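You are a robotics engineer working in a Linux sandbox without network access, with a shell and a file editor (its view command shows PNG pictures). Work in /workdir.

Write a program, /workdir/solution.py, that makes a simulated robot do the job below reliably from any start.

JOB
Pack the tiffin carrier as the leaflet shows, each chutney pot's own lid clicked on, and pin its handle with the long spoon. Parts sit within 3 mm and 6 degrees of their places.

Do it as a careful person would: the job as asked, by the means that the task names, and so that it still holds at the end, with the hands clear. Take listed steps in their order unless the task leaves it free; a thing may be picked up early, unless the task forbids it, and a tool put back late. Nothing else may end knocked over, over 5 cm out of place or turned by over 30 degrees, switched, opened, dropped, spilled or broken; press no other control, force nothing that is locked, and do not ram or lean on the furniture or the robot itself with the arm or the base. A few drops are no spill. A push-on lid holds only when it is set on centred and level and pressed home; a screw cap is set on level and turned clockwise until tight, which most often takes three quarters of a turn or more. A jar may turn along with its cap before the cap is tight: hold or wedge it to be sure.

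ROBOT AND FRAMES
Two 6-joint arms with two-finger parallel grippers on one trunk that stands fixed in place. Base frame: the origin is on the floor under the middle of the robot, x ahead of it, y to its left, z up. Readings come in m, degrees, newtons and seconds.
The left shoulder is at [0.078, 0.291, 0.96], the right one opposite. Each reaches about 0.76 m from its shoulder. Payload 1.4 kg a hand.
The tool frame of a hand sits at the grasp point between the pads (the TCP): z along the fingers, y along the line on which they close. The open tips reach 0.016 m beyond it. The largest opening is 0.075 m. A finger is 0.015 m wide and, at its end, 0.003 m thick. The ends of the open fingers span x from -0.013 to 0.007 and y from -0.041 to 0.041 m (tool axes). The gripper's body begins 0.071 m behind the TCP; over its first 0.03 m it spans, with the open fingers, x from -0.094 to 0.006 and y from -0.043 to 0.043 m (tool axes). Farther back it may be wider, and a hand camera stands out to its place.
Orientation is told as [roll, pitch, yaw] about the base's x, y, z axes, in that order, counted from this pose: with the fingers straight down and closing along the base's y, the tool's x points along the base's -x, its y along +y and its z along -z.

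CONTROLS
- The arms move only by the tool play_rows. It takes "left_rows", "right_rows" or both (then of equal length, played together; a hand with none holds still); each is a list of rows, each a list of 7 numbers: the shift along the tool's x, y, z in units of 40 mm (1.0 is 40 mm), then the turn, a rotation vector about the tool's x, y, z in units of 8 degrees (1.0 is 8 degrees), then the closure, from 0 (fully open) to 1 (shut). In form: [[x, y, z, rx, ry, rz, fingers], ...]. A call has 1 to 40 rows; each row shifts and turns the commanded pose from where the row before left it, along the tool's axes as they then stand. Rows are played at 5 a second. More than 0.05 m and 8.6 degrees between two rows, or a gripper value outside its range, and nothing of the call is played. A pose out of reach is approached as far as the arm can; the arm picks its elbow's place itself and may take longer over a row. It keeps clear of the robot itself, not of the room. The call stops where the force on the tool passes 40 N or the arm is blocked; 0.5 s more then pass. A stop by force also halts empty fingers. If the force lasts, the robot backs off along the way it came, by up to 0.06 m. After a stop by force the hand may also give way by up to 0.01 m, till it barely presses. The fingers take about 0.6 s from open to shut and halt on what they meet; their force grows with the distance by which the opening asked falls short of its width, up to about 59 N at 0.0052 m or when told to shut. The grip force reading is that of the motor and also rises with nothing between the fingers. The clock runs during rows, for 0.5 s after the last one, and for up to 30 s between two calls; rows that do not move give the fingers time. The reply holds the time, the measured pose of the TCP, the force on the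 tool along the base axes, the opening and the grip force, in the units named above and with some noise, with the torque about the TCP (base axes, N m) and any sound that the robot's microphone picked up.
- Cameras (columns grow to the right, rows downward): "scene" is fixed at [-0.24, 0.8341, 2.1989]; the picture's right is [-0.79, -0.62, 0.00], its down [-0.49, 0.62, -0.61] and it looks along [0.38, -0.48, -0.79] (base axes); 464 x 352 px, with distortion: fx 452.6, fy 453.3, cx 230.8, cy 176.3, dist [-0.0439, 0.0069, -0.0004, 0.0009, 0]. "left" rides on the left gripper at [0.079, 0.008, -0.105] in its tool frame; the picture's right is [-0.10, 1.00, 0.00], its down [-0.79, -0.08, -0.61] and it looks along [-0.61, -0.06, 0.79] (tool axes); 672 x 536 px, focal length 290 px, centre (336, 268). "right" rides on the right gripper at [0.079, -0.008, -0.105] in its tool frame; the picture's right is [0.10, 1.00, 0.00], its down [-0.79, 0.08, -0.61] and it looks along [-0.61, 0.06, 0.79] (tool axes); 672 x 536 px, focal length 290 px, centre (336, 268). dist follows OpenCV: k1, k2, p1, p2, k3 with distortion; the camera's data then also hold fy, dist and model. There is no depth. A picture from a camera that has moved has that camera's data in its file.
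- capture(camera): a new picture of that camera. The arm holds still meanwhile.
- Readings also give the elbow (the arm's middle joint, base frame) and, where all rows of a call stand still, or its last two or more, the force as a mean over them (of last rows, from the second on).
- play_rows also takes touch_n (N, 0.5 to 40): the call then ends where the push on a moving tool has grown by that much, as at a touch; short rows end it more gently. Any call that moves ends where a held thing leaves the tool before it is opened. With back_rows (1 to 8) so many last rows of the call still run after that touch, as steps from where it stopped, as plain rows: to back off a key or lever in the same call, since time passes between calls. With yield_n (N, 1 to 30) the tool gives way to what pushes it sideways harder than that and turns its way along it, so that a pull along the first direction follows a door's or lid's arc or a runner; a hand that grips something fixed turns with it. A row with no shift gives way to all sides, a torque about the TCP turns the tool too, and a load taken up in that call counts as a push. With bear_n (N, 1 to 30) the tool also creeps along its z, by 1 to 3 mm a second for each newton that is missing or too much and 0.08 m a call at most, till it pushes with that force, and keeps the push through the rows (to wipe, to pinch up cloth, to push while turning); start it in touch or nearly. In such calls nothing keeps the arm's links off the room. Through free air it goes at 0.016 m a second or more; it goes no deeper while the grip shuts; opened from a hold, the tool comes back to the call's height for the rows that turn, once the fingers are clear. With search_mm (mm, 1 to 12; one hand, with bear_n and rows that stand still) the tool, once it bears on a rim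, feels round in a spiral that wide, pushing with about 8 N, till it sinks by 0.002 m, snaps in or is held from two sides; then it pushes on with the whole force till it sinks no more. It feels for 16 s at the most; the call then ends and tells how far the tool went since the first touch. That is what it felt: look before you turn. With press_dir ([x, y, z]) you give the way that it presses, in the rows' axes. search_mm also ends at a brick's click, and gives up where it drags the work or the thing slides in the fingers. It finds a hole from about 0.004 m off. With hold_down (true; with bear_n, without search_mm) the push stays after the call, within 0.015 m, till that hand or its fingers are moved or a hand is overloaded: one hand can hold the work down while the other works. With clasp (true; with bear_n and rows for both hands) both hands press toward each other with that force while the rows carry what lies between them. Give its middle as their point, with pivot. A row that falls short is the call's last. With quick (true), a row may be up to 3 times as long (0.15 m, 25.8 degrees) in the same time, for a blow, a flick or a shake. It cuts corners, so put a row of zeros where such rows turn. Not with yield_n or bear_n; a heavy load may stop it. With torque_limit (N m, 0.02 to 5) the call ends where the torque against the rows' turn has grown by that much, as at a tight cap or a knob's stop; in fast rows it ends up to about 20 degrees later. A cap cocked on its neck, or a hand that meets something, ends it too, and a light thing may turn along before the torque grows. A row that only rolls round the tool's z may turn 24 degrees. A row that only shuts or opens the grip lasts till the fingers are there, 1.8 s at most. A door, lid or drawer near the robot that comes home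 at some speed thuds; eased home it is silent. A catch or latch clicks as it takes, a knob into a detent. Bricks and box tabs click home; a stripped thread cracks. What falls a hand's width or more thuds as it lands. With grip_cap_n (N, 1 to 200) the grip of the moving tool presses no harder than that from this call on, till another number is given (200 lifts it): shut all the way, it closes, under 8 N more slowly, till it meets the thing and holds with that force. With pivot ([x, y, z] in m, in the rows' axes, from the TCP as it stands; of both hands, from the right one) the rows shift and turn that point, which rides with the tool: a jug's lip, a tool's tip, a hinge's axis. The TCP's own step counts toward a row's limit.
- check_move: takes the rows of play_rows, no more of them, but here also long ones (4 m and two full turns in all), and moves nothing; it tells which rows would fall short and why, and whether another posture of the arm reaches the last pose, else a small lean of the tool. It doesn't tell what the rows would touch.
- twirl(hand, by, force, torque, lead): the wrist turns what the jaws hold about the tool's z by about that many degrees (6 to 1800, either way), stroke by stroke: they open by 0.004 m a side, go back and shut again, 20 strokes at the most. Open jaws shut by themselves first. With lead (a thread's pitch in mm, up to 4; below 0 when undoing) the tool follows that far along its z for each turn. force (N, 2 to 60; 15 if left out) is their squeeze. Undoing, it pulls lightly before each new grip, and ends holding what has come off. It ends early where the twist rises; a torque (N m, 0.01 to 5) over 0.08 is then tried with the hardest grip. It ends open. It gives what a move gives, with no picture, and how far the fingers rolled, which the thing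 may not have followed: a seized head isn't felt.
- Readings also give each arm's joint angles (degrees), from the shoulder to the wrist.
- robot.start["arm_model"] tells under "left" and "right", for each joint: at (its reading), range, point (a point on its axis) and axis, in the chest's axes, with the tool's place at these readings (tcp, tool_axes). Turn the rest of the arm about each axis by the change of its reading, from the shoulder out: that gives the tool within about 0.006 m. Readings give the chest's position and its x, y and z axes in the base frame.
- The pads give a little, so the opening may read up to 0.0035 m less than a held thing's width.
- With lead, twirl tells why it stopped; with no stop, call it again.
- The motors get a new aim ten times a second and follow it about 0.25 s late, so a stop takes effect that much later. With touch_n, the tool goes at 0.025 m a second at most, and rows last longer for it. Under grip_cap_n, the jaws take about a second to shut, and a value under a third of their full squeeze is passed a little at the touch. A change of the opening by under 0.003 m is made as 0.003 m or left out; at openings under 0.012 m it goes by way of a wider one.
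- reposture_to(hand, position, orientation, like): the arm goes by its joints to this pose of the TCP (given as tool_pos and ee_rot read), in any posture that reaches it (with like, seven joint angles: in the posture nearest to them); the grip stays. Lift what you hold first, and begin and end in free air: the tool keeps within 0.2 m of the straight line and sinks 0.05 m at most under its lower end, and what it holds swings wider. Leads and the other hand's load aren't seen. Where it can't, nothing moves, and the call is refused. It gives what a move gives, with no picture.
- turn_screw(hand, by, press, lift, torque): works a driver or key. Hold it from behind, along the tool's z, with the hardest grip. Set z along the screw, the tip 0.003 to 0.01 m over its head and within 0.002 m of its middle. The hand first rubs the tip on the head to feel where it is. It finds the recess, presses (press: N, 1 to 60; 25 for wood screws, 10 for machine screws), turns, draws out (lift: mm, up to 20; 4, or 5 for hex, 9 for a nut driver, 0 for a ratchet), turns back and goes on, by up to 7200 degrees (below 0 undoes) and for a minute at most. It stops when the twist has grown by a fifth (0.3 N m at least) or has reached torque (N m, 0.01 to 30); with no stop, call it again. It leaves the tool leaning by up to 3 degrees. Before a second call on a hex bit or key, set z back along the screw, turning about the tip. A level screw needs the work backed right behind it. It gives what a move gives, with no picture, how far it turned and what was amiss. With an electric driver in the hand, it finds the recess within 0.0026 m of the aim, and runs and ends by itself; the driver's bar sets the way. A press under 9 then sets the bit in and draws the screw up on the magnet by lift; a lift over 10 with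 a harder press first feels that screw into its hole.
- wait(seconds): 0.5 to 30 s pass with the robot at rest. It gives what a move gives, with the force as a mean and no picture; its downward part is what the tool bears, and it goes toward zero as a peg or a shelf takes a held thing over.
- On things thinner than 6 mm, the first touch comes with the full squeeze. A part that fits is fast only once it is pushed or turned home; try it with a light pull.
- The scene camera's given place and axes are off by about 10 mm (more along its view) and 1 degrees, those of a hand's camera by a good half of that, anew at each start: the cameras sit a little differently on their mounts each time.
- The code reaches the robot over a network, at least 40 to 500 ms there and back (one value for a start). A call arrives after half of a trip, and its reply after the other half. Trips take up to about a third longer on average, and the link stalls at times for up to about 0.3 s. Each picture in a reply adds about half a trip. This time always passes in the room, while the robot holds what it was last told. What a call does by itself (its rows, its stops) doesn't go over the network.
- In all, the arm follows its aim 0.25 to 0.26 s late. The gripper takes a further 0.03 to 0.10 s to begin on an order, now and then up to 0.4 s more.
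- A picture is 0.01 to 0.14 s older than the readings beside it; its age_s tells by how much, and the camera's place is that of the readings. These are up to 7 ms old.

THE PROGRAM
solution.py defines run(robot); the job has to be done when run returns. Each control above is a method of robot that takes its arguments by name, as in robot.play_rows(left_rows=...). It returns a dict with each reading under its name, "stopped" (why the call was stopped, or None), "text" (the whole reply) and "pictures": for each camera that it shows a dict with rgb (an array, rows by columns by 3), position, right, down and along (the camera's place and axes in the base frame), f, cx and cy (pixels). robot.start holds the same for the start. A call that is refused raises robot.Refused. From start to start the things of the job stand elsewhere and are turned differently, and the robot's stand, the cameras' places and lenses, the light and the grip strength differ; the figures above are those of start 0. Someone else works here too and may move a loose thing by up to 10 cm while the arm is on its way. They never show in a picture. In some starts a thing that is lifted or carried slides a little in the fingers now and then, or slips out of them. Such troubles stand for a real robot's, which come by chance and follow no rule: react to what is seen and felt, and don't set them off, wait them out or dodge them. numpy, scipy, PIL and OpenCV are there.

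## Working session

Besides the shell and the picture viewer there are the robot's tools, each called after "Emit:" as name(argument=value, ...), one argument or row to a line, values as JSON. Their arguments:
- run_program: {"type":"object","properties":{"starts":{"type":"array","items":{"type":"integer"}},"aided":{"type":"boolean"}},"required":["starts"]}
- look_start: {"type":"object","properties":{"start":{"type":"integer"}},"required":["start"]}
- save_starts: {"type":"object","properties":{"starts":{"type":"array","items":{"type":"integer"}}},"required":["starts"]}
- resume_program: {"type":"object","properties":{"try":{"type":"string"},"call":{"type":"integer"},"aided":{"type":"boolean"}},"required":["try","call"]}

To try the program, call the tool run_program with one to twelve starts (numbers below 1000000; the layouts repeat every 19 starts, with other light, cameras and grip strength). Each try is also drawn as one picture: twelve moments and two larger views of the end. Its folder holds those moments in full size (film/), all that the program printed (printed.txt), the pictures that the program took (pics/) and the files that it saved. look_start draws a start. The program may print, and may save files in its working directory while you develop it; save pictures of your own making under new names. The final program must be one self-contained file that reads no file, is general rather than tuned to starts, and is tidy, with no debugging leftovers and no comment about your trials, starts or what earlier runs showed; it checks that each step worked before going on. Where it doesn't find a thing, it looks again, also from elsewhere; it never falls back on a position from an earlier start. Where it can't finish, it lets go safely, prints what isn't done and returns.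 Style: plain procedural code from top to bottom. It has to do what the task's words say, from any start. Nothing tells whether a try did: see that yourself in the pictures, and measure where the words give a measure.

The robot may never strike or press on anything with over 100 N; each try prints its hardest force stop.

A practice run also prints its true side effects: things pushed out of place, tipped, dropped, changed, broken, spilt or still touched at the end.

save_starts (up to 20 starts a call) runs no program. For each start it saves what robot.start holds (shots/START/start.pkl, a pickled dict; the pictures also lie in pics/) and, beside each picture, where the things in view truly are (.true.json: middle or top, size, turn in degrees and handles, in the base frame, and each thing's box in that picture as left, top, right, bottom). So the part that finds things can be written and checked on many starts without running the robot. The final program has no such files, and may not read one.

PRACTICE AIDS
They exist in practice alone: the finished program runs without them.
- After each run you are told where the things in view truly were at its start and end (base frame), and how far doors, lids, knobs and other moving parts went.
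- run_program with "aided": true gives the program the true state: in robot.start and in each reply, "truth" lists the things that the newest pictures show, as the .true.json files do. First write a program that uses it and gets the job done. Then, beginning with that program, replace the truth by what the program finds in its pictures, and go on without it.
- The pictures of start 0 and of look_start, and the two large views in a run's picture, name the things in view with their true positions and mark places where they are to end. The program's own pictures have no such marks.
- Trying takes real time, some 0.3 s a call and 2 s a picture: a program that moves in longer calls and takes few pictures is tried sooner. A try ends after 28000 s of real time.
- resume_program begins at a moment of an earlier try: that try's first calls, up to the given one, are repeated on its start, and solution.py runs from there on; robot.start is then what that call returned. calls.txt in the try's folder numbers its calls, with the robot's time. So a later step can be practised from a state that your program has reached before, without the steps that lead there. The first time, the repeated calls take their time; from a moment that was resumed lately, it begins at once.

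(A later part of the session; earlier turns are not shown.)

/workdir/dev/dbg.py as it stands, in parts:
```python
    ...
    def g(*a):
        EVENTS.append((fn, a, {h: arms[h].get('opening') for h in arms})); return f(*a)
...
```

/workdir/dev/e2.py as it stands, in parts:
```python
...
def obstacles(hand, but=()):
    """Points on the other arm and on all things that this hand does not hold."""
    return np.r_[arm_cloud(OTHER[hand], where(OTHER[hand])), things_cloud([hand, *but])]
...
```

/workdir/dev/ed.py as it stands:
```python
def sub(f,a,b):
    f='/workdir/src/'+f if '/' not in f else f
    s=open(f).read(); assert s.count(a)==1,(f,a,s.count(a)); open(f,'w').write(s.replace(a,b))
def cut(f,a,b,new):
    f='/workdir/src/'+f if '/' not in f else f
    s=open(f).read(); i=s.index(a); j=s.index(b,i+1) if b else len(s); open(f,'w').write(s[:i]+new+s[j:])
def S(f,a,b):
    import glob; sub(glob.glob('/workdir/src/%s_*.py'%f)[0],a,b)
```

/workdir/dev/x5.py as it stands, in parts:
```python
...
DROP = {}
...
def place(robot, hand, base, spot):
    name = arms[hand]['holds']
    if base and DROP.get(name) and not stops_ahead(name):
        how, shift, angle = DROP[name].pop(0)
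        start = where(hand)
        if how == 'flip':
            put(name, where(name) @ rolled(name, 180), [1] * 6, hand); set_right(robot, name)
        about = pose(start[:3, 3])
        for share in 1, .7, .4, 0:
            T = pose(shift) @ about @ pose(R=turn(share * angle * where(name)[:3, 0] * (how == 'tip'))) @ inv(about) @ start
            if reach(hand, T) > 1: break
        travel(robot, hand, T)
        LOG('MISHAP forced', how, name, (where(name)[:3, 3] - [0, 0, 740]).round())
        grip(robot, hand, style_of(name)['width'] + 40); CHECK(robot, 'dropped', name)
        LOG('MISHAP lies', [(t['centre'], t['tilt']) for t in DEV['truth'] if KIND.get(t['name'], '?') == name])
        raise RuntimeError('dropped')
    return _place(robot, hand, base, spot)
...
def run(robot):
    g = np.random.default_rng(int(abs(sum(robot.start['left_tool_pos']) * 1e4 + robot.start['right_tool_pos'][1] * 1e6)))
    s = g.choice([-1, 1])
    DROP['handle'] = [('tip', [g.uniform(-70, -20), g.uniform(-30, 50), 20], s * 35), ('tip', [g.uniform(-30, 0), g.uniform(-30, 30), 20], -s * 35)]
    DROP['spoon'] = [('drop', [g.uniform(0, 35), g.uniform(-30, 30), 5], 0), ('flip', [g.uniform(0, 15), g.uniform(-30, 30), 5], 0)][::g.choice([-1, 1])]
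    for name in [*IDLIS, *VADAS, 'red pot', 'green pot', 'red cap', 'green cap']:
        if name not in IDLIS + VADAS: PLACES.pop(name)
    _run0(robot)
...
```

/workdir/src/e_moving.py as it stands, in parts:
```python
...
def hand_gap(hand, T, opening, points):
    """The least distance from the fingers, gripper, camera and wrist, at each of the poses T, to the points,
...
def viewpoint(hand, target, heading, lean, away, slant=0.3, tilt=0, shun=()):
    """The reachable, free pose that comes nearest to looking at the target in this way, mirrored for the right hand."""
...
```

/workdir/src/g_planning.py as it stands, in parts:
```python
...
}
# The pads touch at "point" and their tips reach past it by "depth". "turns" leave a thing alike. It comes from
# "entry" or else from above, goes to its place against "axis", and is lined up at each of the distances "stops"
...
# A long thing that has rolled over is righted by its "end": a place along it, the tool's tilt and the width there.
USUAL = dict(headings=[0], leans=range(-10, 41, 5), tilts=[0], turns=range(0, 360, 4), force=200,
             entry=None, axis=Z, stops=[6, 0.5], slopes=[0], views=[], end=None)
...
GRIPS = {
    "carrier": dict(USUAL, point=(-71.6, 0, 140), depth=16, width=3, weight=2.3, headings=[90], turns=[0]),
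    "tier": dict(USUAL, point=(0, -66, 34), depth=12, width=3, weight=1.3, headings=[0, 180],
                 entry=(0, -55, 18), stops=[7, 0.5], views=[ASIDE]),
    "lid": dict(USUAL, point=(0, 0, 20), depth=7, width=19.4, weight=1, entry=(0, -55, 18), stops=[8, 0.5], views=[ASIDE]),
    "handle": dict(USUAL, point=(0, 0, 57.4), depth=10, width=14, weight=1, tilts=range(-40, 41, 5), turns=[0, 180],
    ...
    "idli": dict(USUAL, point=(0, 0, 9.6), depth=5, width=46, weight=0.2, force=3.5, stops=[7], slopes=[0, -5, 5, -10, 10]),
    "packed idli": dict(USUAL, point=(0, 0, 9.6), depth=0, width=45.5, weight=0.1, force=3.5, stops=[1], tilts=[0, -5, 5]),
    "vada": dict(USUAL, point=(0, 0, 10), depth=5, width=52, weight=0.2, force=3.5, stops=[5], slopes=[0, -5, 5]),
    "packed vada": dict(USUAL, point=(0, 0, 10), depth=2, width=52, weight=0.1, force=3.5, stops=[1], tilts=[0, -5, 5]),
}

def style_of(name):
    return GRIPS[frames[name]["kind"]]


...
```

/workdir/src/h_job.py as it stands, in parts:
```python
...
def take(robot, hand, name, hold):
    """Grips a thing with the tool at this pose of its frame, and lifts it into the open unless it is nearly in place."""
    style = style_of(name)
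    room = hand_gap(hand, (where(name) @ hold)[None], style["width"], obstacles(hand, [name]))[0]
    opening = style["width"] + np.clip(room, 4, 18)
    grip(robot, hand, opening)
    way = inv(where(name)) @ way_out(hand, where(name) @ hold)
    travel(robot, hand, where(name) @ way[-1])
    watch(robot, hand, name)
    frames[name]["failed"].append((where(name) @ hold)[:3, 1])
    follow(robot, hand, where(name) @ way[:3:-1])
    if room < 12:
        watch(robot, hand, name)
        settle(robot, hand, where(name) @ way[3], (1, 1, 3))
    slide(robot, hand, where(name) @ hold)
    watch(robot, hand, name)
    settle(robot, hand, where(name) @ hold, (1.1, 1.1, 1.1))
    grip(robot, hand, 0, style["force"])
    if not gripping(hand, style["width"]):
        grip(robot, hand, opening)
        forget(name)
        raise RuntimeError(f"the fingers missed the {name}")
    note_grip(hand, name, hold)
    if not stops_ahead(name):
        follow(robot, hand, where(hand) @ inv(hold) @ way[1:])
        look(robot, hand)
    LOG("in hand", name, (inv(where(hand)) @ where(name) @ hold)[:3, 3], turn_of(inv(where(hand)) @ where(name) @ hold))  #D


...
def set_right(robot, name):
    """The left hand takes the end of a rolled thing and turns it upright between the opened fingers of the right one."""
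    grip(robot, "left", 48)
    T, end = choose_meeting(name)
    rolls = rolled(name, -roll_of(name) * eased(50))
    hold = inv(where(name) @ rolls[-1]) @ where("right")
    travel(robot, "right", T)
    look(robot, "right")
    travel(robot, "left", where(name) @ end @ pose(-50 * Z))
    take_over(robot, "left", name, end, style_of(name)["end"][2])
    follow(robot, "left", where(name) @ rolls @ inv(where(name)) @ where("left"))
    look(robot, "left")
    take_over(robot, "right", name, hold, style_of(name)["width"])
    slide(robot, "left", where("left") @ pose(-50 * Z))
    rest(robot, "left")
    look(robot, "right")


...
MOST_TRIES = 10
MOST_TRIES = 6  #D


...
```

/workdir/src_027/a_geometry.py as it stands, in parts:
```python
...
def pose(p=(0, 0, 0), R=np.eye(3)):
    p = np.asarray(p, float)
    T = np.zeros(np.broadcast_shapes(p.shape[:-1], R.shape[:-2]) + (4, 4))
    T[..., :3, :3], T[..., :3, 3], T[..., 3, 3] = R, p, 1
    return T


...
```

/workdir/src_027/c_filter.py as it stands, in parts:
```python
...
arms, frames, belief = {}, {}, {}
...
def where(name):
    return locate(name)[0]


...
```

```bash
cd /workdir; cat > dev/s5.py <<'E'
import sys,glob,re
for d in sorted(glob.glob('/workdir/runs/%s*'%sys.argv[1])):
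    L=open(d+'/log.txt').read().split('\n'); on=False; print('\n##',d[-3:],end=''); pic=0
    for l in L:
        if m:=re.match(r'\d+ pic (\d+)',l): pic=m[1]
        on|='STEP handle' in l
        if not on: continue
        n,_,t=l.partition(' '); t=re.sub(r'\s+',' ',t.strip())
        if t.startswith('STEP'): print('\n',n,'p'+pic,t[5:8]+t[-2:],end=': ')
        elif t.startswith('MISHAP') and 'dropped' not in t: print(t[7:].replace('forced ','').replace('. ',' ')[:60],end=' | ')
        elif t.startswith('meeting'): print('MEET',end=' | ')
        elif t.startswith(('scores','lying')): print(t.split(' [')[0],end=' ')
        elif t.startswith('SOUGHT'): print('found',end=' ')
        elif t.startswith('====='): print('done',end=' ')
E
python3 dev/s5.py 029 | cut -c1-220
```

```text
## 118
 303 p110 han 1: tip handle [ 607 -252 62.] | lies [([0.606, -0.25, 0.777], 0)] | 
 318 p113 han 2: scores 0.67 0.66 lying 0.47 found 
 326 p116 han 3: tip handle [ 634 -277 70.] | lies [([0.614, -0.274, 0.777], 0)] | 
 339 p119 han 4: scores 0.72 0.71 lying 0.48 found 
 347 p122 han 5: done 
 392 p137 spo 1: shading 1.00 rms 0.52 [0] | MEET | flip spoon [ 386 -278 45.] | lies [([0.383, -0.271, 0.757], 180)] | 
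 435 p149 spo 2: scores 0.85 0.85 found 
 443 p152 spo 3: shading -0.96 rms 0.55 [180] | MEET | drop spoon [ 419 -198 152.] | lies [([0.373, -0.165, 0.752], 4)] | 
 494 p164 spo 4: scores 0.71 0.77 found 
 502 p167 spo 5: shading 0.86 rms 0.38 [4] | done 
 557 p187 spo 6: done done 
## 119
 358 p121 han 1: tip handle [ 597 -250 79.] | lies [([0.618, -0.231, 0.76], 95)] | 
 378 p124 han 2: scores 0.39 0.43 lying 0.67 found 
 386 p127 han 3: something is in the right hand's way | 
 395 p129 han 4: something is in the right hand's way | 
 405 p131 han 5: something is in the right hand's way | 
 415 p133 han 6: something is in the right hand's way | done 
## 120
 301 p110 han 1: tip handle [ 600 -249 81.] | lies [([0.579, -0.242, 0.777], 0)] | 
 319 p113 han 2: scores 0.67 0.67 lying 0.43 found 
 327 p116 han 3: tip handle [ 550 -238 58.] | lies [([0.557, -0.233, 0.777], 0)] | 
 340 p119 han 4: scores 0.64 0.63 lying 0.35 found 
 348 p122 han 5: done 
 398 p137 spo 1: shading 1.00 rms 0.52 [0] | drop spoon [ 390 -283 44.] | lies [([0.408, -0.276, 0.746], 1)] | 
 416 p142 spo 2: scores 0.86 0.86 found 
 424 p145 spo 3: shading 1.00 rms 0.50 [1] | something is in the right hand's way | 
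 437 p149 spo 4: shading 1.00 rms 0.52 [1] | MEET | flip spoon [ 407 -312 37.] | lies [([0.416, -0.306, 0.747], 180)] | 
 481 p161 spo 5: scores 0.81 0.82 found 
 489 p164 spo 6: shading -0.98 rms 0.58 [180] | MEET | done done 
## 121
 321 p110 han 1: tip handle [ 547 -172 68.] | lies [([0.498, -0.168, 0.76], 95)] | 
 337 p113 han 2: scores 0.38 0.41 lying 0.62 found 
 345 p116 han 3: MEET | tip handle [ 461 -143 187.] | lies [([0.38, -0.151, 0.771], 97)] | 
 390 p126 han 4: scores 0.35 0.37 lying 0.60 scores 0.34 0.40 lying 0.62 found 
 400 p130 han 5: MEET | done 
 507 p159 spo 1: shading 1.00 rms 0.53 [0] | MEET | flip spoon [ 394 -255 45.] | lies [([0.395, -0.257, 0.759], 174)] | 
 555 p171 spo 2: scores 0.69 0.81 found 
 563 p174 spo 3: shading -0.98 rms 0.59 [174] | the fingers missed the spoon | 
 576 p178 spo 4: scores 0.73 0.85 found 
 584 p181 spo 5: shading -0.98 rms 0.62 [174] | MEET | drop spoon [ 407 -186 165.] | lies [([0.382, -0.139, 0.754], 24)] | 
 628 p193 spo 6: scores 0.57 0.62 scores 0.57 0.63 scores 0.33 0.34 scores 0.31 0.33 scores 0.70 0.72 found done 
## 122
 314 p113 han 1: tip handle [ 543 -214 60.] | lies [([0.499, -0.194, 0.76], 95)] | 
 329 p116 han 2: scores 0.41 0.41 lying 0.63 found 
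 337 p119 han 3: MEET | tip handle [464 28 234.] | lies [([0.733, -0.026, 0.773], 179)] | 
 381 p129 han 4: scores 0.21 0.25 lying 0.25 scores 0.22 0.23 lying 0.25 scores 0.20 0.25 lying 0.27 scores 0.20 0.25 lying 0.23 scores 0.28 0.30 lying 0.35 scores 0.24 0.27 lying 0.33 scores 0.32 0.33 lying 0.31 scores 
 473 p169 han 5: scores 0.18 0.25 lying 0.21 scores 0.20 0.21 lying 0.24 scores 0.23 0.29 lying 0.25 scores 0.21 0.26 lying 0.27 scores 0.27 0.28 lying 0.37 scores 0.25 0.27 lying 0.33 scores 0.37 0.37 lying 0.35 scores 
 565 p209 han 6: scores 0.19 0.22 lying 0.22 scores 0.22 0.24 lying 0.23 scores 0.23 0.24 lying 0.25 scores 0.18 0.24 lying 0.21 scores 0.27 0.31 lying 0.37 scores 0.24 0.28 lying 0.34 scores 0.36 0.36 lying 0.34 scores 
## 123
 316 p110 han 1: tip handle [ 532 -168 65.] | lies [([0.475, -0.166, 0.76], 95)] | 
 334 p113 han 2: scores 0.39 0.43 lying 0.70 found 
 342 p116 han 3: MEET | tip handle [ 393 -243 152.] | lies [([0.398, -0.139, 0.76], 95)] | 
 392 p126 han 4: scores 0.37 0.42 lying 0.67 found 
 400 p129 han 5: MEET | done 
 477 p151 spo 1: shading 1.00 rms 0.50 [0] | MEET | flip spoon [ 351 -170 49.] | lies [([0.365, -0.171, 0.746], 1)] | 
 521 p163 spo 2: scores 0.83 0.82 found 
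 529 p166 spo 3: shading 1.00 rms 0.50 [1] | something is in the right hand's way | 
 542 p170 spo 4: shading 1.00 rms 0.49 [1] | drop spoon [ 380 -179 37.] | lies [([0.378, -0.173, 0.746], 1)] | 
 559 p175 spo 5: scores 0.88 0.87 found 
 567 p178 spo 6: shading 0.99 rms 0.47 [1] | done done 
```

```bash
cd /workdir; grep -n "STEP\|left the tool" runs/029_start119/log.txt | grep -B1 -A3 '!!' | cut -c1-70; awk '$1>=388 && $1<=395' runs/029_start119/log.txt | grep "drive\|grip" | sed 's/miss.*err/err/' | cut -c1-150; grep "grip plan handle" runs/029_start1{19,21,22,23}/log.txt | cut -c14-150; awk '$1>=345 && $1<=389' runs/029_start121/log.txt | grep -v "drive\|way" | cut -c1-170
```

```text
105:80 STEP second idli 1
119:93 !! stopped in row 1 (right hand): the held thing left the tool;
120:93 MISHAP stopped in row 1 (right hand): the held thing left the t
121:93 STEP second idli 2
133:101 STEP second idli 3
--
349:312 STEP lid 1
359:322 !! stopped in row 7 (left hand): the held thing left the tool;
360:322 MISHAP stopped in row 7 (left hand): the held thing left the t
361:322 STEP lid 2
373:330 STEP lid 3
t119/log.txt:360 grip plan handle right style/gap,spare x2 [  0.   10.  -25.   50.   17.3  22.3  38.6]
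t119/log.txt:386 grip plan handle right style/gap,spare x2 [  0.   10.  -25.   43.5  14.1  22.3  38.6]
t119/log.txt:396 grip plan handle right style/gap,spare x2 [  0.   10.  -25.   43.2  14.3  22.3  38.8]
t119/log.txt:406 grip plan handle right style/gap,spare x2 [  0.   10.  -25.   43.   14.   22.3  38.7]
t119/log.txt:416 grip plan handle right style/gap,spare x2 [  0.   10.  -25.   43.1  13.9  22.3  38.6]
t121/log.txt:323 grip plan handle right style/gap,spare x2 [  0.   10.  -25.   50.   14.8  22.5  26.9]
t121/log.txt:345 grip plan handle right style/gap,spare x2 [  0.   15.  -15.   43.   37.   24.9  16.7]
t121/log.txt:400 grip plan handle right style/gap,spare x2 [  0.    5.  -25.    6.6  32.6  23.2  21. ]
t122/log.txt:315 grip plan handle right style/gap,spare x2 [  0.   15.  -20.   50.   13.7  23.1  30.9]
t122/log.txt:337 grip plan handle right style/gap,spare x2 [  0.   15.  -10.   46.7  42.1  26.1  15. ]
t123/log.txt:318 grip plan handle right style/gap,spare x2 [  0.   15.  -15.   50.   23.9  24.9  20. ]
t123/log.txt:342 grip plan handle right style/gap,spare x2 [  0.   20.  -10.   50.   43.4  24.5  19.8]
t123/log.txt:400 grip plan handle right style/gap,spare x2 [  0.   20.  -10.   47.3  36.2  24.5  20.1]
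345 pic 116 right rig:0.92:0.1:0 car:0.75:1.0:3 lid:0.57:0.5:2 seti:0.45:0.4:2 fiti:0.64:0.6:2
345   scores 0.38 0.41 [[ 479.53 -164.05  743.46    0.      0.    -83.81]] [[ 484.65 -165.59  736.91    1.33  -13.59  -83.83]]
345   lying 0.62 [[ 527.04 -161.4   761.4    78.98  -69.15  -60.25]]
345   SOUGHT handle [ 526.6  -160.56  762.86] [ 77.65 -67.45 -61.43] None ('handle', 0.77, 1.2, 9)
345 CHECK found han true(212.6 52.6 -13.0 t95) mine(211.7 56.3 -13.5 t96.1) | C [0.411, 0.033] -81.0 0
345 STEP handle 3
345 grip plan handle right style/gap,spare x2 [  0.   15.  -15.   43.   37.   24.9  16.7]
346 grip right 32.0 200 -> 32.0 0.0
346 travel right [ 468.87 -170.53  802.31] legs 1 tried 0 ends [50.  16.8]
348 pic 117 right spo:0.68:0.9:4 han:0.72:3.5:5
351 pic 118 right spo:0.78:0.6:3 han:0.72:3.7:3
363 settle right 11 [ 0.98 -1.3   2.61] [-0.38 -0.38 -0.2 ]
364 grip right 0.0 200 -> 14.0 60.1
366 pic 119 right spo:0.64:0.8:3 han:0.79:0.7:16
366 in hand handle [-1.19 -0.17  1.02] [-0.02 -0.44 -0.25]
367 grip left 48.0 200 -> 47.6 0.1
367 meeting [ 482. -122.  905.  -71.   49.   24.  127.] spare 15 of 2057 turn -1.0
367 travel right [ 473.04 -169.54  946.39] legs 3 tried 7 ends [24.18 50.  ]
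370 pic 120 right spo:0.74:1.1:2 car:0.69:1.0:2 lid:0.56:1.4:2 seti:0.63:1.4:2 fiti:0.63:0.4:2 han:0.78:0.5:3
370 travel left [ 418.65 -103.25 1015.7 ] legs 1 tried 0 ends [50.   18.87]
372 pic 121 left lef:0.86:0.5:1 han:0.73:1.1:5
373 settle left 1 [0.08 0.22 0.72] [ 0.12 -0.03  0.1 ]
374 pic 122 left lef:0.86:0.5:1 han:0.73:1.4:5
374 settle left 0 [-0.45 -0.18  0.09] [ 0.14 -0.11  0.06]
375 grip left 0.0 200 -> 25.2 60.2
376 grip right 48.0 200 -> 48.0 0.0
379 pic 123 left han:0.56:2.0:23
380   MOVED handle 0.69 1
380 pic 124 right rig:0.92:0.1:0 spo:0.89:1.0:1 car:0.28:0.5:1 lid:0.39:1.4:2 seti:0.52:1.0:2 fiti:0.59:0.4:2 han:0.79:1.0:30
381 settle right 1 [ 0.29  0.81 -0.06] [-0.19 -0.04 -0.03]
382 pic 125 right rig:0.9:0.1:0 spo:0.9:0.4:1 car:0.41:0.4:2 lid:0.52:1.9:2 seti:0.52:2.2:2 fiti:0.57:1.2:2 han:0.77:1.6:3
382 settle right 0 [ 0.38  0.32 -0.  ] [-0.1  -0.01  0.02]
383 grip right 0.0 200 -> 14.0 59.7
384 grip left 48.0 200 -> 48.4 0.1
385 travel left [330. 350. 950.] legs 2 tried 1 ends [17.54 50.  ]
387 pic 126 right spo:0.91:0.3:1 car:0.63:1.1:2 lid:0.45:1.6:2 seti:0.64:0.4:2 fiti:0.67:0.4:2 han:0.77:0.9:14
387 travel right [ 452.76 -194.94  963.14] legs 1 tried 0 ends [50. 50.]
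388 MISHAP forced tip handle [ 461. -143.  187.]
389 !! None ['heard: thud']
389 grip right 54.0 200 -> 54.0 0.0
```

```bash
cd /workdir/dev; cat > e5.py <<'E'
from ed import *
S('g','''tilts=[0, -5, 5]),
}
''','''tilts=[0, -5, 5]),
}
GRIPS["lying handle"] = dict(GRIPS["handle"], depth=4, gape=7)
''')
S('g','''    return GRIPS[frames[name]["kind"]]''','''    return GRIPS["lying handle" if name == "handle" and where(name)[2, 2] < 0.5 else frames[name]["kind"]]''')
S('g','''turns=range(0, 360, 4), force=200,''','''turns=range(0, 360, 4), gape=18, force=200,''')
cut('g_planning.py','# The pads touch at','USUAL = dict','''# The fingers open by up to "gape" more than a thing's width, touch it at "point" and reach past that by "depth".
# "turns" leave a thing alike. It comes from "entry" or else from above, goes to its place against "axis", and is lined
# up at each of the distances "stops" but the last, where it is let go at one of the "slopes". The other hand watches
# that from "views": a distance along the axis and a viewpoint. A "packed" thing is nearly in place and is gripped again
# only to be shifted a little. A long thing that has rolled over is righted by its "end": the place along it, the tool's
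# tilt and the width there.
''')
S('h','''    room = hand_gap(hand, (where(name) @ hold)[None], style["width"], obstacles(hand, [name]))[0]
    opening = style["width"] + np.clip(room, 4, 18)
''','''    room = hand_gap(hand, (where(name) @ hold)[None], style["width"], obstacles(hand, [name]))[0].clip(4, style["gape"])
    opening = style["width"] + room
''')
S('h','''    hold = inv(where(name) @ rolls[-1]) @ where("right")
''','''    hold = inv(where(name) @ rolls[-1]) @ where("right") @ pose((GRIPS[name]["depth"] - style_of(name)["depth"]) * Z)
''')
S('h','MOST_TRIES = 6  #D\n','')
sub('/workdir/dev/x5.py','''        about = pose(start[:3, 3])
''','''        start = DROP.setdefault('start ' + name, start); about = pose(start[:3, 3])
''')
sub('/workdir/dev/x5.py','''('tip', [g.uniform(-30, 0), g.uniform(-30, 30), 20], -s * 35)]''','''('tip', [g.uniform(-70, -20), g.uniform(-30, 50), 25], -s * 45)]''')
sub('/workdir/dev/x5.py','20], s * 35)','25], s * 45)')
E
python3 e5.py; grep -n "MOST_TRIES" ../src/*.py; python3 t47.py 1 4; python3 build.py x5.py
```

```text
../src/h_job.py:266:MOST_TRIES = 10
../src/h_job.py:355:    while (left := steps_left(steps, tries)) and tries[left[0]] < MOST_TRIES:
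1 han [0, 10, -20] ['[506. -89. 968. -38.  31.  40. 119.] spare 15 of 3213 turn 1.0'] (163, 'right', 'link', 'fing') 5 {'han': 237} 0 1s
2 han [0, 25, 0] ['[ 468.   18. 1023.  -65.   17.   40.   99.] spare 30 of 2075 turn -1.0'] (198, 'right', 'link', 'fing') 0 {'han': 292} -10 1s
3 spo [0, -10, 0] ['[ 398. -122.  888.  -47.   30.   22.   83.] spare 14 of 418 turn 1.0'] (147, 'right', 'fore', 'j4') 2 {'spo': 167} -6 1s
1703 lines
```

Emit:
run_program(
  starts=[119,124,125,126,127,128,129,130],
  aided=true,
)

```text
start 119: the program ran to its end; ended at 3008 s after 810 calls; force stops 0; side effects: none; picture: runs/030_start119/film.png
truly, at the start (base frame, m): tiffin carrier middle [0.563, 0.006, 0.826], turned -85.0 degrees; idli middle [0.452, -0.166, 0.753], turned -90.0 degrees; idli middle [0.452, -0.242, 0.753], turned -90.0 degrees; idli middle [0.452, -0.318, 0.753], turned -90.0 degrees; idli middle [0.452, -0.394, 0.753], turned -90.0 degrees; steel tier middle [0.434, 0.37, 0.767], turned -92.0 degrees; steel tier middle [0.6, 0.365, 0.767], turned -92.0 degrees; mint chutney pot middle [0.554, 0.248, 0.757], turned -92.0 degrees; tomato chutney pot middle [0.552, 0.172, 0.757], turned -92.0 degrees; vada middle [0.538, -0.185, 0.754], turned -90.0 degrees; vada middle [0.538, -0.28, 0.754], turned -90.0 degrees; vada middle [0.538, -0.375, 0.754], turned -90.0 degrees; tiffin lid middle [0.429, 0.214, 0.757], turned -92.0 degrees; carrying handle middle [0.63, -0.28, 0.777], turned -90.0 degrees; long tiffin spoon middle [0.385, -0.279, 0.754], turned -90.0 degrees; green pot lid middle [0.634, 0.246, 0.749], turned -92.0 degrees
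truly, at the end (base frame, m): tiffin carrier middle [0.401, -0.006, 0.826], turned -79.0 degrees; steel tier middle [0.401, -0.006, 0.804], turned 144.0 degrees; steel tier middle [0.401, -0.007, 0.845], turned -108.0 degrees; mint chutney pot middle [0.554, 0.248, 0.757], turned -92.0 degrees; tomato chutney pot middle [0.552, 0.172, 0.757], turned -92.0 degrees; tiffin lid middle [0.4, -0.007, 0.876], turned -123.0 degrees; carrying handle middle [0.725, -0.265, 0.76], turned -90.0 degrees; long tiffin spoon middle [0.391, -0.279, 0.754], turned -90.0 degrees; green pot lid middle [0.634, 0.246, 0.749], turned -92.0 degrees; red pot lid middle [0.632, 0.17, 0.749], turned -92.0 degrees; brown tray middle [0.515, 0.29, 0.747], turned -92.0 degrees; purple tray middle [0.527, -0.28, 0.747], turned -90.0 degrees; dishcloth middle [0.556, -0.596, 0.759], its own corners [[0.515, -0.574, 0.741], [0.511, -0.653, 0.747], [0.653, -0.644, 0.742], [0.7, -0.521, 0.741]], 27% lying open
Mishap: the right arm cannot reach
Mishap: stopped in row 3 (right hand): the held thing left the tool; the commanded pose is now the measured one
Mishap: stopped in row 23 (right hand): the held thing left the tool; the commanded pose is now the measured one
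Mishap: stopped in row 22 (right hand): the held thing left the tool; the commanded pose is now the measured one
Mishap: the handle cannot be found
Mishap: the handle cannot be found
Mishap: the handle cannot be found
Mishap: something is in the right hand's way
Mishap: something was moved during the work on the handle
Mishap: something is in the right hand's way
Mishap: the right hand has no grip on the handle
Not in place: handle, spoon
real 3582 cpu 1188 pics 298

start 124: the program ran to its end; ended at 1566 s after 717 calls; force stops 0; side effects: none; picture: runs/030_start124/film.png
truly, at the start (base frame, m): tiffin carrier middle [0.566, 0.074, 0.826], turned -90.0 degrees; idli middle [0.452, -0.116, 0.753], turned -90.0 degrees; idli middle [0.452, -0.192, 0.753], turned -90.0 degrees; idli middle [0.452, -0.268, 0.753], turned -90.0 degrees; idli middle [0.452, -0.344, 0.753], turned -90.0 degrees; steel tier middle [0.431, 0.417, 0.767], turned -93.0 degrees; steel tier middle [0.597, 0.41, 0.767], turned -93.0 degrees; mint chutney pot middle [0.549, 0.294, 0.757], turned -93.0 degrees; tomato chutney pot middle [0.546, 0.218, 0.757], turned -93.0 degrees; vada middle [0.538, -0.135, 0.754], turned -90.0 degrees; vada middle [0.538, -0.23, 0.754], turned -90.0 degrees; vada middle [0.538, -0.325, 0.754], turned -90.0 degrees; tiffin lid middle [0.424, 0.262, 0.757], turned -93.0 degrees; carrying handle middle [0.63, -0.23, 0.777], turned -90.0 degrees; long tiffin spoon middle [0.385, -0.229, 0.754], turned -90.0 degrees; green pot lid middle [0.629, 0.29, 0.749], turned -93.0 degrees
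truly, at the end (base frame, m): tiffin carrier middle [0.396, 0.021, 0.826], turned -78.0 degrees; steel tier middle [0.397, 0.021, 0.804], turned 143.0 degrees; steel tier middle [0.396, 0.021, 0.845], turned -109.0 degrees; mint chutney pot middle [0.549, 0.294, 0.757], turned -93.0 degrees; tomato chutney pot middle [0.546, 0.218, 0.757], turned -93.0 degrees; tiffin lid middle [0.397, 0.021, 0.876], turned -128.0 degrees; carrying handle middle [0.396, 0.022, 0.905], turned -78.0 degrees; long tiffin spoon middle [0.4, 0.003, 0.897], turned -78.0 degrees; green pot lid middle [0.629, 0.29, 0.749], turned -93.0 degrees; red pot lid middle [0.626, 0.214, 0.749], turned -93.0 degrees; brown tray middle [0.511, 0.336, 0.747], turned -93.0 degrees; purple tray middle [0.52, -0.23, 0.747], turned -90.0 degrees; dishcloth middle [0.556, -0.546, 0.759], its own corners [[0.515, -0.524, 0.741], [0.511, -0.603, 0.747], [0.653, -0.594, 0.742], [0.7, -0.471, 0.741]], 27% lying open
Mishap: dropped
Mishap: dropped
Mishap: dropped
Mishap: something is in the right hand's way
Mishap: dropped
The carrier is packed and pinned.
real 1778 cpu 135 pics 221

start 125: the program ran to its end; ended at 1407 s after 713 calls; force stops 0; side effects: none; picture: runs/030_start125/film.png
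truly, at the start (base frame, m): tiffin carrier middle [0.54, -0.027, 0.826], turned -87.0 degrees; idli middle [0.452, -0.166, 0.753], turned -90.0 degrees; idli middle [0.452, -0.242, 0.753], turned -90.0 degrees; idli middle [0.452, -0.318, 0.753], turned -90.0 degrees; idli middle [0.452, -0.394, 0.753], turned -90.0 degrees; steel tier middle [0.428, 0.381, 0.767], turned -92.0 degrees; steel tier middle [0.594, 0.374, 0.767], turned -92.0 degrees; mint chutney pot middle [0.547, 0.258, 0.757], turned -92.0 degrees; tomato chutney pot middle [0.543, 0.182, 0.757], turned -92.0 degrees; vada middle [0.538, -0.185, 0.754], turned -90.0 degrees; vada middle [0.538, -0.28, 0.754], turned -90.0 degrees; vada middle [0.538, -0.375, 0.754], turned -90.0 degrees; tiffin lid middle [0.421, 0.225, 0.757], turned -92.0 degrees; carrying handle middle [0.63, -0.28, 0.777], turned -90.0 degrees; long tiffin spoon middle [0.385, -0.279, 0.754], turned -90.0 degrees; green pot lid middle [0.627, 0.255, 0.749], turned -92.0 degrees
truly, at the end (base frame, m): tiffin carrier middle [0.409, 0.006, 0.826], turned -81.0 degrees; steel tier middle [0.41, 0.006, 0.804], turned 144.0 degrees; steel tier middle [0.409, 0.006, 0.845], turned -120.0 degrees; tiffin lid middle [0.408, 0.007, 0.876], turned -115.0 degrees; carrying handle middle [0.408, 0.007, 0.905], turned -81.0 degrees; long tiffin spoon middle [0.412, -0.012, 0.897], turned -81.0 degrees; red pot lid middle [0.623, 0.179, 0.749], turned -92.0 degrees; brown tray middle [0.508, 0.3, 0.747], turned -92.0 degrees; purple tray middle [0.52, -0.28, 0.747], turned -90.0 degrees; dishcloth middle [0.556, -0.596, 0.759], its own corners [[0.515, -0.574, 0.741], [0.511, -0.653, 0.747], [0.653, -0.644, 0.742], [0.7, -0.521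, 0.741]], 27% lying open
Mishap: dropped
Mishap: dropped
Mishap: dropped
Mishap: stopped in row 7 (right hand): the held thing left the tool; the commanded pose is now the measured one
Mishap: something is in the right hand's way
Mishap: dropped
The carrier is packed and pinned.
real 1652 cpu 138 pics 222

start 126: the program ran to its end; ended at 1894 s after 725 calls; force stops 0; side effects: none; picture: runs/030_start126/film.png
truly, at the start (base frame, m): tiffin carrier middle [0.565, 0.031, 0.826], turned -99.0 degrees; idli middle [0.452, -0.116, 0.753], turned -90.0 degrees; idli middle [0.452, -0.192, 0.753], turned -90.0 degrees; idli middle [0.452, -0.268, 0.753], turned -90.0 degrees; idli middle [0.452, -0.344, 0.753], turned -90.0 degrees; steel tier middle [0.443, 0.443, 0.767], turned -90.0 degrees; steel tier middle [0.609, 0.443, 0.767], turned -90.0 degrees; mint chutney pot middle [0.568, 0.325, 0.757], turned -90.0 degrees; tomato chutney pot middle [0.568, 0.249, 0.757], turned -90.0 degrees; vada middle [0.538, -0.135, 0.754], turned -90.0 degrees; vada middle [0.538, -0.23, 0.754], turned -90.0 degrees; vada middle [0.538, -0.325, 0.754], turned -90.0 degrees; tiffin lid middle [0.444, 0.287, 0.757], turned -90.0 degrees; carrying handle middle [0.63, -0.23, 0.777], turned -90.0 degrees; long tiffin spoon middle [0.385, -0.229, 0.754], turned -90.0 degrees; green pot lid middle [0.648, 0.325, 0.749], turned -90.0 degrees
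truly, at the end (base frame, m): tiffin carrier middle [0.4, 0.04, 0.826], turned -80.0 degrees; steel tier middle [0.4, 0.04, 0.804], turned 142.0 degrees; steel tier middle [0.4, 0.039, 0.845], turned -126.0 degrees; mint chutney pot middle [0.568, 0.325, 0.757], turned -90.0 degrees; tomato chutney pot middle [0.568, 0.249, 0.757], turned -90.0 degrees; tiffin lid middle [0.4, 0.039, 0.876], turned -126.0 degrees; carrying handle middle [0.4, 0.039, 0.905], turned -79.0 degrees; long tiffin spoon middle [0.404, 0.022, 0.897], turned -79.0 degrees; green pot lid middle [0.648, 0.325, 0.749], turned -90.0 degrees; red pot lid middle [0.648, 0.249, 0.749], turned -90.0 degrees; brown tray middle [0.528, 0.365, 0.747], turned -90.0 degrees; purple tray middle [0.52, -0.23, 0.747], turned -90.0 degrees; dishcloth middle [0.556, -0.546, 0.759], its own corners [[0.515, -0.524, 0.741], [0.511, -0.603, 0.747], [0.653, -0.594, 0.742], [0.7, -0.471, 0.741]], 27% lying open
Mishap: something was moved during the work on the third idli
Mishap: dropped
Mishap: something is in the right hand's way
Mishap: something was moved during the work on the handle
Mishap: dropped
Mishap: dropped
Mishap: something is in the right hand's way
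Mishap: dropped
The carrier is packed and pinned.
real 2134 cpu 253 pics 236

start 127: the program ran to its end; ended at 1741 s after 738 calls; force stops 0; side effects: none; picture: runs/030_start127/film.png
truly, at the start (base frame, m): tiffin carrier middle [0.566, 0.041, 0.826], turned -90.0 degrees; idli middle [0.448, -0.119, 0.753], turned -88.0 degrees; idli middle [0.45, -0.195, 0.753], turned -88.0 degrees; idli middle [0.452, -0.271, 0.753], turned -88.0 degrees; idli middle [0.455, -0.347, 0.753], turned -88.0 degrees; steel tier middle [0.436, 0.428, 0.767], turned -90.0 degrees; steel tier middle [0.602, 0.428, 0.767], turned -90.0 degrees; mint chutney pot middle [0.56, 0.31, 0.757], turned -90.0 degrees; tomato chutney pot middle [0.56, 0.234, 0.757], turned -90.0 degrees; vada middle [0.534, -0.136, 0.754], turned -88.0 degrees; vada middle [0.537, -0.231, 0.754], turned -88.0 degrees; vada middle [0.54, -0.326, 0.754], turned -88.0 degrees; tiffin lid middle [0.436, 0.272, 0.757], turned -90.0 degrees; carrying handle middle [0.629, -0.228, 0.777], turned -88.0 degrees; long tiffin spoon middle [0.384, -0.234, 0.754], turned -88.0 degrees; green pot lid middle [0.64, 0.31, 0.749], turned -90.0 degrees
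truly, at the end (base frame, m): tiffin carrier middle [0.411, 0.036, 0.826], turned -82.0 degrees; steel tier middle [0.411, 0.036, 0.804], turned 138.0 degrees; steel tier middle [0.412, 0.036, 0.845], turned -106.0 degrees; mint chutney pot middle [0.56, 0.31, 0.757], turned -90.0 degrees; tomato chutney pot middle [0.56, 0.234, 0.757], turned -90.0 degrees; tiffin lid middle [0.412, 0.036, 0.876], turned -125.0 degrees; carrying handle middle [0.412, 0.036, 0.905], turned -81.0 degrees; long tiffin spoon middle [0.414, 0.018, 0.897], turned -81.0 degrees; green pot lid middle [0.64, 0.31, 0.749], turned -90.0 degrees; red pot lid middle [0.64, 0.234, 0.749], turned -90.0 degrees; brown tray middle [0.52, 0.35, 0.747], turned -90.0 degrees; purple tray middle [0.519, -0.231, 0.747], turned -88.0 degrees; dishcloth middle [0.556, -0.547, 0.759], its own corners [[0.514, -0.524, 0.741], [0.511, -0.603, 0.747], [0.653, -0.594, 0.742], [0.7, -0.472, 0.741]], 27% lying open
Mishap: stopped in row 7 (right hand): the held thing left the tool; the commanded pose is now the measured one
Mishap: stopped in row 7 (right hand): the held thing left the tool; the commanded pose is now the measured one
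Mishap: dropped
Mishap: dropped
Mishap: dropped
Mishap: something is in the right hand's way
Mishap: dropped
Mishap: something is in the right hand's way
Mishap: the spoon has to be gripped in another way
The carrier is packed and pinned.
real 1900 cpu 141 pics 234

start 128: the program ran to its end; ended at 1240 s after 608 calls; force stops 0; side effects: none; picture: runs/030_start128/film.png
truly, at the start (base frame, m): tiffin carrier middle [0.513, -0.053, 0.826], turned -85.0 degrees; idli middle [0.402, -0.215, 0.753], turned -88.0 degrees; idli middle [0.404, -0.291, 0.753], turned -88.0 degrees; idli middle [0.406, -0.367, 0.753], turned -88.0 degrees; idli middle [0.408, -0.443, 0.753], turned -88.0 degrees; steel tier middle [0.366, 0.297, 0.767], turned -90.0 degrees; steel tier middle [0.532, 0.296, 0.767], turned -90.0 degrees; mint chutney pot middle [0.489, 0.178, 0.757], turned -90.0 degrees; tomato chutney pot middle [0.489, 0.102, 0.757], turned -90.0 degrees; vada middle [0.489, -0.231, 0.754], turned -88.0 degrees; vada middle [0.491, -0.326, 0.754], turned -88.0 degrees; vada middle [0.494, -0.421, 0.754], turned -88.0 degrees; tiffin lid middle [0.365, 0.141, 0.757], turned -90.0 degrees; carrying handle middle [0.583, -0.324, 0.777], turned -88.0 degrees; long tiffin spoon middle [0.338, -0.329, 0.754], turned -88.0 degrees; green pot lid middle [0.569, 0.178, 0.749], turned -90.0 degrees
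truly, at the end (base frame, m): tiffin carrier middle [0.353, -0.033, 0.826], turned -79.0 degrees; steel tier middle [0.353, -0.032, 0.804], turned -143.0 degrees; steel tier middle [0.353, -0.034, 0.845], turned -144.0 degrees; mint chutney pot middle [0.489, 0.178, 0.757], turned -90.0 degrees; tomato chutney pot middle [0.489, 0.102, 0.757], turned -90.0 degrees; tiffin lid middle [0.353, -0.033, 0.876], turned -115.0 degrees; carrying handle middle [0.353, -0.033, 0.905], turned -80.0 degrees; long tiffin spoon middle [0.357, -0.051, 0.897], turned -79.0 degrees; green pot lid middle [0.569, 0.178, 0.749], turned -90.0 degrees; red pot lid middle [0.569, 0.102, 0.749], turned -90.0 degrees; purple tray middle [0.473, -0.327, 0.747], turned -88.0 degrees; brown tray middle [0.449, 0.218, 0.747], turned -90.0 degrees; dishcloth middle [0.506, -0.646, 0.759], its own corners [[0.465, -0.624, 0.741], [0.461, -0.703, 0.747], [0.603, -0.694, 0.742], [0.65, -0.571, 0.741]], 27% lying open
Mishap: stopped in row 34 (right hand): the held thing left the tool; the commanded pose is now the measured one
Mishap: dropped
Mishap: dropped
Mishap: dropped
Mishap: dropped
The carrier is packed and pinned.
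real 1464 cpu 139 pics 200

start 129: the program ran to its end; ended at 1555 s after 725 calls; force stops 0; side effects: none; picture: runs/030_start129/film.png
truly, at the start (base frame, m): tiffin carrier middle [0.518, -0.098, 0.826], turned -85.0 degrees; idli middle [0.401, -0.246, 0.753], turned -91.0 degrees; idli middle [0.401, -0.322, 0.753], turned -91.0 degrees; idli middle [0.4, -0.398, 0.753], turned -91.0 degrees; idli middle [0.399, -0.474, 0.753], turned -91.0 degrees; steel tier middle [0.385, 0.253, 0.767], turned -93.0 degrees; steel tier middle [0.551, 0.245, 0.767], turned -93.0 degrees; mint chutney pot middle [0.503, 0.129, 0.757], turned -93.0 degrees; tomato chutney pot middle [0.5, 0.053, 0.757], turned -93.0 degrees; vada middle [0.487, -0.266, 0.754], turned -91.0 degrees; vada middle [0.486, -0.361, 0.754], turned -91.0 degrees; vada middle [0.485, -0.456, 0.754], turned -91.0 degrees; tiffin lid middle [0.378, 0.097, 0.757], turned -93.0 degrees; carrying handle middle [0.578, -0.361, 0.777], turned -91.0 degrees; long tiffin spoon middle [0.333, -0.358, 0.754], turned -91.0 degrees; green pot lid middle [0.583, 0.126, 0.749], turned -93.0 degrees
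truly, at the end (base frame, m): tiffin carrier middle [0.343, -0.049, 0.826], turned -81.0 degrees; steel tier middle [0.343, -0.049, 0.804], turned -146.0 degrees; steel tier middle [0.343, -0.049, 0.845], turned -154.0 degrees; mint chutney pot middle [0.503, 0.135, 0.757], turned -94.0 degrees; tomato chutney pot middle [0.498, 0.059, 0.757], turned -94.0 degrees; tiffin lid middle [0.342, -0.048, 0.876], turned -118.0 degrees; carrying handle middle [0.343, -0.049, 0.905], turned -81.0 degrees; long tiffin spoon middle [0.347, -0.066, 0.897], turned -81.0 degrees; green pot lid middle [0.583, 0.13, 0.749], turned -94.0 degrees; red pot lid middle [0.578, 0.054, 0.749], turned -94.0 degrees; purple tray middle [0.468, -0.36, 0.747], turned -91.0 degrees; brown tray middle [0.466, 0.178, 0.747], turned -94.0 degrees; dishcloth middle [0.506, -0.696, 0.759], its own corners [[0.465, -0.674, 0.741], [0.461, -0.753, 0.747], [0.603, -0.744, 0.742], [0.65, -0.621, 0.741]], 27% lying open
Mishap: dropped
Mishap: dropped
Mishap: dropped
Mishap: something is in the right hand's way
Mishap: dropped
Mishap: something is in the right hand's way
Mishap: the spoon does not go in
The carrier is packed and pinned.
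real 1987 cpu 139 pics 227

start 130: the program ran to its end; ended at 1525 s after 652 calls; force stops 0; side effects: none; picture: runs/030_start130/film.png
truly, at the start (base frame, m): tiffin carrier middle [0.526, -0.068, 0.826], turned -85.0 degrees; idli middle [0.457, -0.228, 0.753], turned -93.0 degrees; idli middle [0.454, -0.304, 0.753], turned -93.0 degrees; idli middle [0.451, -0.379, 0.753], turned -93.0 degrees; idli middle [0.447, -0.455, 0.753], turned -93.0 degrees; steel tier middle [0.425, 0.317, 0.767], turned -91.0 degrees; steel tier middle [0.591, 0.314, 0.767], turned -91.0 degrees; mint chutney pot middle [0.547, 0.197, 0.757], turned -91.0 degrees; tomato chutney pot middle [0.546, 0.121, 0.757], turned -91.0 degrees; vada middle [0.542, -0.25, 0.754], turned -93.0 degrees; vada middle [0.538, -0.345, 0.754], turned -93.0 degrees; vada middle [0.534, -0.44, 0.754], turned -93.0 degrees; tiffin lid middle [0.422, 0.161, 0.757], turned -91.0 degrees; carrying handle middle [0.63, -0.349, 0.777], turned -93.0 degrees; long tiffin spoon middle [0.385, -0.337, 0.754], turned -93.0 degrees; green pot lid middle [0.627, 0.195, 0.749], turned -91.0 degrees
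truly, at the end (base frame, m): tiffin carrier middle [0.408, -0.029, 0.826], turned -80.0 degrees; steel tier middle [0.408, -0.029, 0.845], turned -131.0 degrees; steel tier middle [0.407, -0.028, 0.804], turned -127.0 degrees; tiffin lid middle [0.408, -0.029, 0.876], turned -119.0 degrees; carrying handle middle [0.408, -0.029, 0.905], turned -80.0 degrees; long tiffin spoon middle [0.41, -0.047, 0.897], turned -80.0 degrees; red pot lid middle [0.626, 0.119, 0.749], turned -91.0 degrees; purple tray middle [0.52, -0.345, 0.747], turned -93.0 degrees; brown tray middle [0.508, 0.237, 0.747], turned -91.0 degrees; dishcloth middle [0.556, -0.647, 0.759], its own corners [[0.514, -0.624, 0.741], [0.511, -0.703, 0.747], [0.653, -0.694, 0.742], [0.7, -0.572, 0.741]], 27% lying open
Mishap: something was moved during the work on the first vada
Mishap: dropped
Mishap: dropped
Mishap: dropped
Mishap: dropped
The carrier is packed and pinned.
real 1733 cpu 131 pics 205
```

```bash
cd /workdir; cp -r src src_030; python3 dev/s5.py 030 | grep -v "^ [0-9]* p[0-9]* ... *[0-9]*: scores [0-9. ]*\(lying [0-9.]* \)\?found $" | sed 's/ rms [0-9.]*//;s/something is in the right hand.s way/BLOCKED/;s/shading/sh/;s/\(tip\|flip\|drop\) [a-z]* \[[^]]*\] | lies/\1/' | cut -c1-130; grep "STEP\|MISHAP" runs/030_start119/log.txt | grep -B1 MISHAP | head -14 | cut -c1-60
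```

```text
## 119
 369 p120 han 1: stopped in row 22 (right hand): the held thing left the tool | 
 382 p123 han 2: scores 0.35 0.42 lying 0.53 scores 0.34 0.42 lying 0.51 scores 0.23 0.27 lying 0.25 scores 0.23 0.23 lying 0.24 s
 474 p163 han 3: scores 0.33 0.41 lying 0.54 scores 0.35 0.40 lying 0.54 scores 0.27 0.28 lying 0.27 scores 0.21 0.26 lying 0.24 s
 566 p203 han 4: scores 0.36 0.41 lying 0.57 scores 0.36 0.41 lying 0.54 scores 0.22 0.24 lying 0.21 scores 0.20 0.22 lying 0.22 s
 658 p243 han 5: scores 0.36 0.45 lying 0.55 scores 0.36 0.43 lying 0.53 scores 0.22 0.25 lying 0.26 scores 0.21 0.24 lying 0.23 s
 713 p267 han 6: BLOCKED | 
 735 p270 han 7: something was moved during the work on the handle | 
 739 p271 han 8: scores 0.37 0.43 lying 0.57 scores 0.37 0.41 lying 0.57 scores 0.20 0.23 lying 0.22 scores 0.22 0.23 lying 0.21 s
 793 p295 han 9: BLOCKED | 
 808 p298 han10: the right hand has no grip on the handle | done 
## 124
 322 p110 han 1: tip [([0.551, -0.22, 0.76], 95)] | 
 346 p116 han 3: MEET | tip [([0.658, -0.222, 0.764], 96)] | 
 399 p130 han 5: MEET | done 
 470 p153 spo 1: sh 1.00 [0] | drop [([0.421, -0.203, 0.747], 180)] | 
 495 p161 spo 3: sh -0.96 [180] | BLOCKED | 
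 508 p165 spo 4: sh -0.99 [180] | MEET | MEET | flip [([0.389, -0.283, 0.757], 180)] | 
 601 p187 spo 6: sh -0.88 [180] | MEET | done 
 686 p214 spo 7: done done 
## 125
 298 p110 han 1: tip [([0.541, -0.286, 0.777], 0)] | 
 321 p116 han 3: tip [([0.625, -0.222, 0.76], 95)] | 
 343 p122 han 5: MEET | done 
 426 p147 spo 1: sh 1.00 [0] | MEET | flip [([0.409, -0.25, 0.751], 157)] | 
 482 p162 spo 3: sh -0.82 [157] | stopped in row 7 (right hand): the held thing left the tool; | 
 513 p169 spo 5: sh -0.97 [180] | BLOCKED | 
 526 p173 spo 6: sh -0.99 [180] | MEET | drop [([0.421, -0.355, 0.753], 177)] | 
 591 p188 spo 8: sh -0.95 [177] | MEET | done 
 683 p215 spo 9: done done 
## 126
 309 p111 han 1: tip [([0.666, -0.231, 0.765], 94)] | 
 324 p114 han 2: scores 0.37 0.40 lying 0.56 scores 0.35 0.38 lying 0.55 scores 0.24 0.27 lying 0.28 scores 0.21 0.23 lying 0.24 s
 361 p130 han 3: BLOCKED | 
 375 p133 han 4: something was moved during the work on the handle | 
 379 p134 han 5: scores 0.38 0.40 lying 0.62 scores 0.34 0.39 lying 0.60 found 
 388 p138 han 6: MEET | tip [([0.6, -0.292, 0.76], 95)] | 
 448 p152 han 8: MEET | done 
 519 p175 spo 1: sh 1.00 [0] | drop [([0.416, -0.211, 0.746], 1)] | 
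 546 p183 spo 3: sh 1.00 [1] | BLOCKED | 
 559 p187 spo 4: sh 1.00 [1] | MEET | flip [([0.408, -0.291, 0.753], 177)] | 
 611 p202 spo 6: sh -0.88 [177] | MEET | done 
 696 p229 spo 7: done done 
## 127
 347 p120 han 1: tip [([0.59, -0.22, 0.76], 95)] | 
 370 p126 han 3: MEET | tip [([0.638, -0.251, 0.765], 96)] | 
 426 p140 han 5: MEET | done 
 498 p163 spo 1: sh 1.00 [0] | MEET | flip [([0.387, -0.219, 0.757], 180)] | 
 546 p178 spo 3: sh -0.97 [180] | BLOCKED | 
 559 p182 spo 4: sh -0.99 [180] | MEET | drop [([0.409, -0.228, 0.746], 1)] | 
 607 p197 spo 6: sh 0.99 [1] | BLOCKED | 
 620 p201 spo 7: sh 0.99 [1] | the spoon has to be gripped in another way | 
 636 p206 spo 8: sh 1.00 [0] | done 
 707 p227 spo 9: done done 
## 128
 325 p116 han 1: tip [([0.558, -0.295, 0.777], 0)] | 
 348 p122 han 3: tip [([0.557, -0.337, 0.777], 0)] | 
 370 p128 han 5: done 
 413 p143 spo 1: sh 1.00 [0] | MEET | flip [([0.342, -0.308, 0.757], 180)] | 
 466 p158 spo 3: sh -0.98 [180] | MEET | drop [([0.37, -0.357, 0.746], 1)] | 
 525 p173 spo 5: sh 0.99 [1] | done 
 580 p193 spo 6: done done 
## 129
 302 p110 han 1: tip [([0.556, -0.342, 0.777], 0)] | 
 326 p116 han 3: tip [([0.536, -0.348, 0.777], 0)] | 
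 351 p122 han 5: done 
 393 p137 spo 1: sh 1.00 [0] | MEET | flip [([0.358, -0.355, 0.747], 180)] | 
 450 p152 spo 3: sh -0.97 [180] | BLOCKED | 
 463 p156 spo 4: sh -0.99 [180] | MEET | drop [([0.355, -0.446, 0.751], 2)] | 
 524 p171 spo 6: sh 0.97 [2] | BLOCKED | 
 537 p175 spo 7: sh 0.98 [2] | the spoon does not go in | 
 624 p199 spo 8: sh 1.00 [0] | done 
 696 p220 spo 9: done done 
## 130
 314 p111 han 1: tip [([0.592, -0.372, 0.777], 0)] | 
 337 p117 han 3: tip [([0.57, -0.344, 0.76], 95)] | 
 359 p123 han 5: MEET | done 
 445 p148 spo 1: sh 1.00 [0] | drop [([0.388, -0.324, 0.754], 0)] | 
 472 p156 spo 3: sh 1.00 [0] | MEET | flip [([0.391, -0.356, 0.757], 180)] | 
 532 p171 spo 5: sh -0.98 [180] | MEET | done 
 620 p198 spo 6: done done 
60 STEP first idli 1
75 MISHAP the right arm cannot reach
--
243 STEP first vada 1
253 MISHAP stopped in row 3 (right hand): the held thing lef
253 STEP first vada 2
256 MISHAP stopped in row 23 (right hand): the held thing le
--
369 STEP handle 1
382 MISHAP stopped in row 22 (right hand): the held thing le
382 STEP handle 2
474 MISHAP the handle cannot be found
474 STEP handle 3
566 MISHAP the handle cannot be found
```

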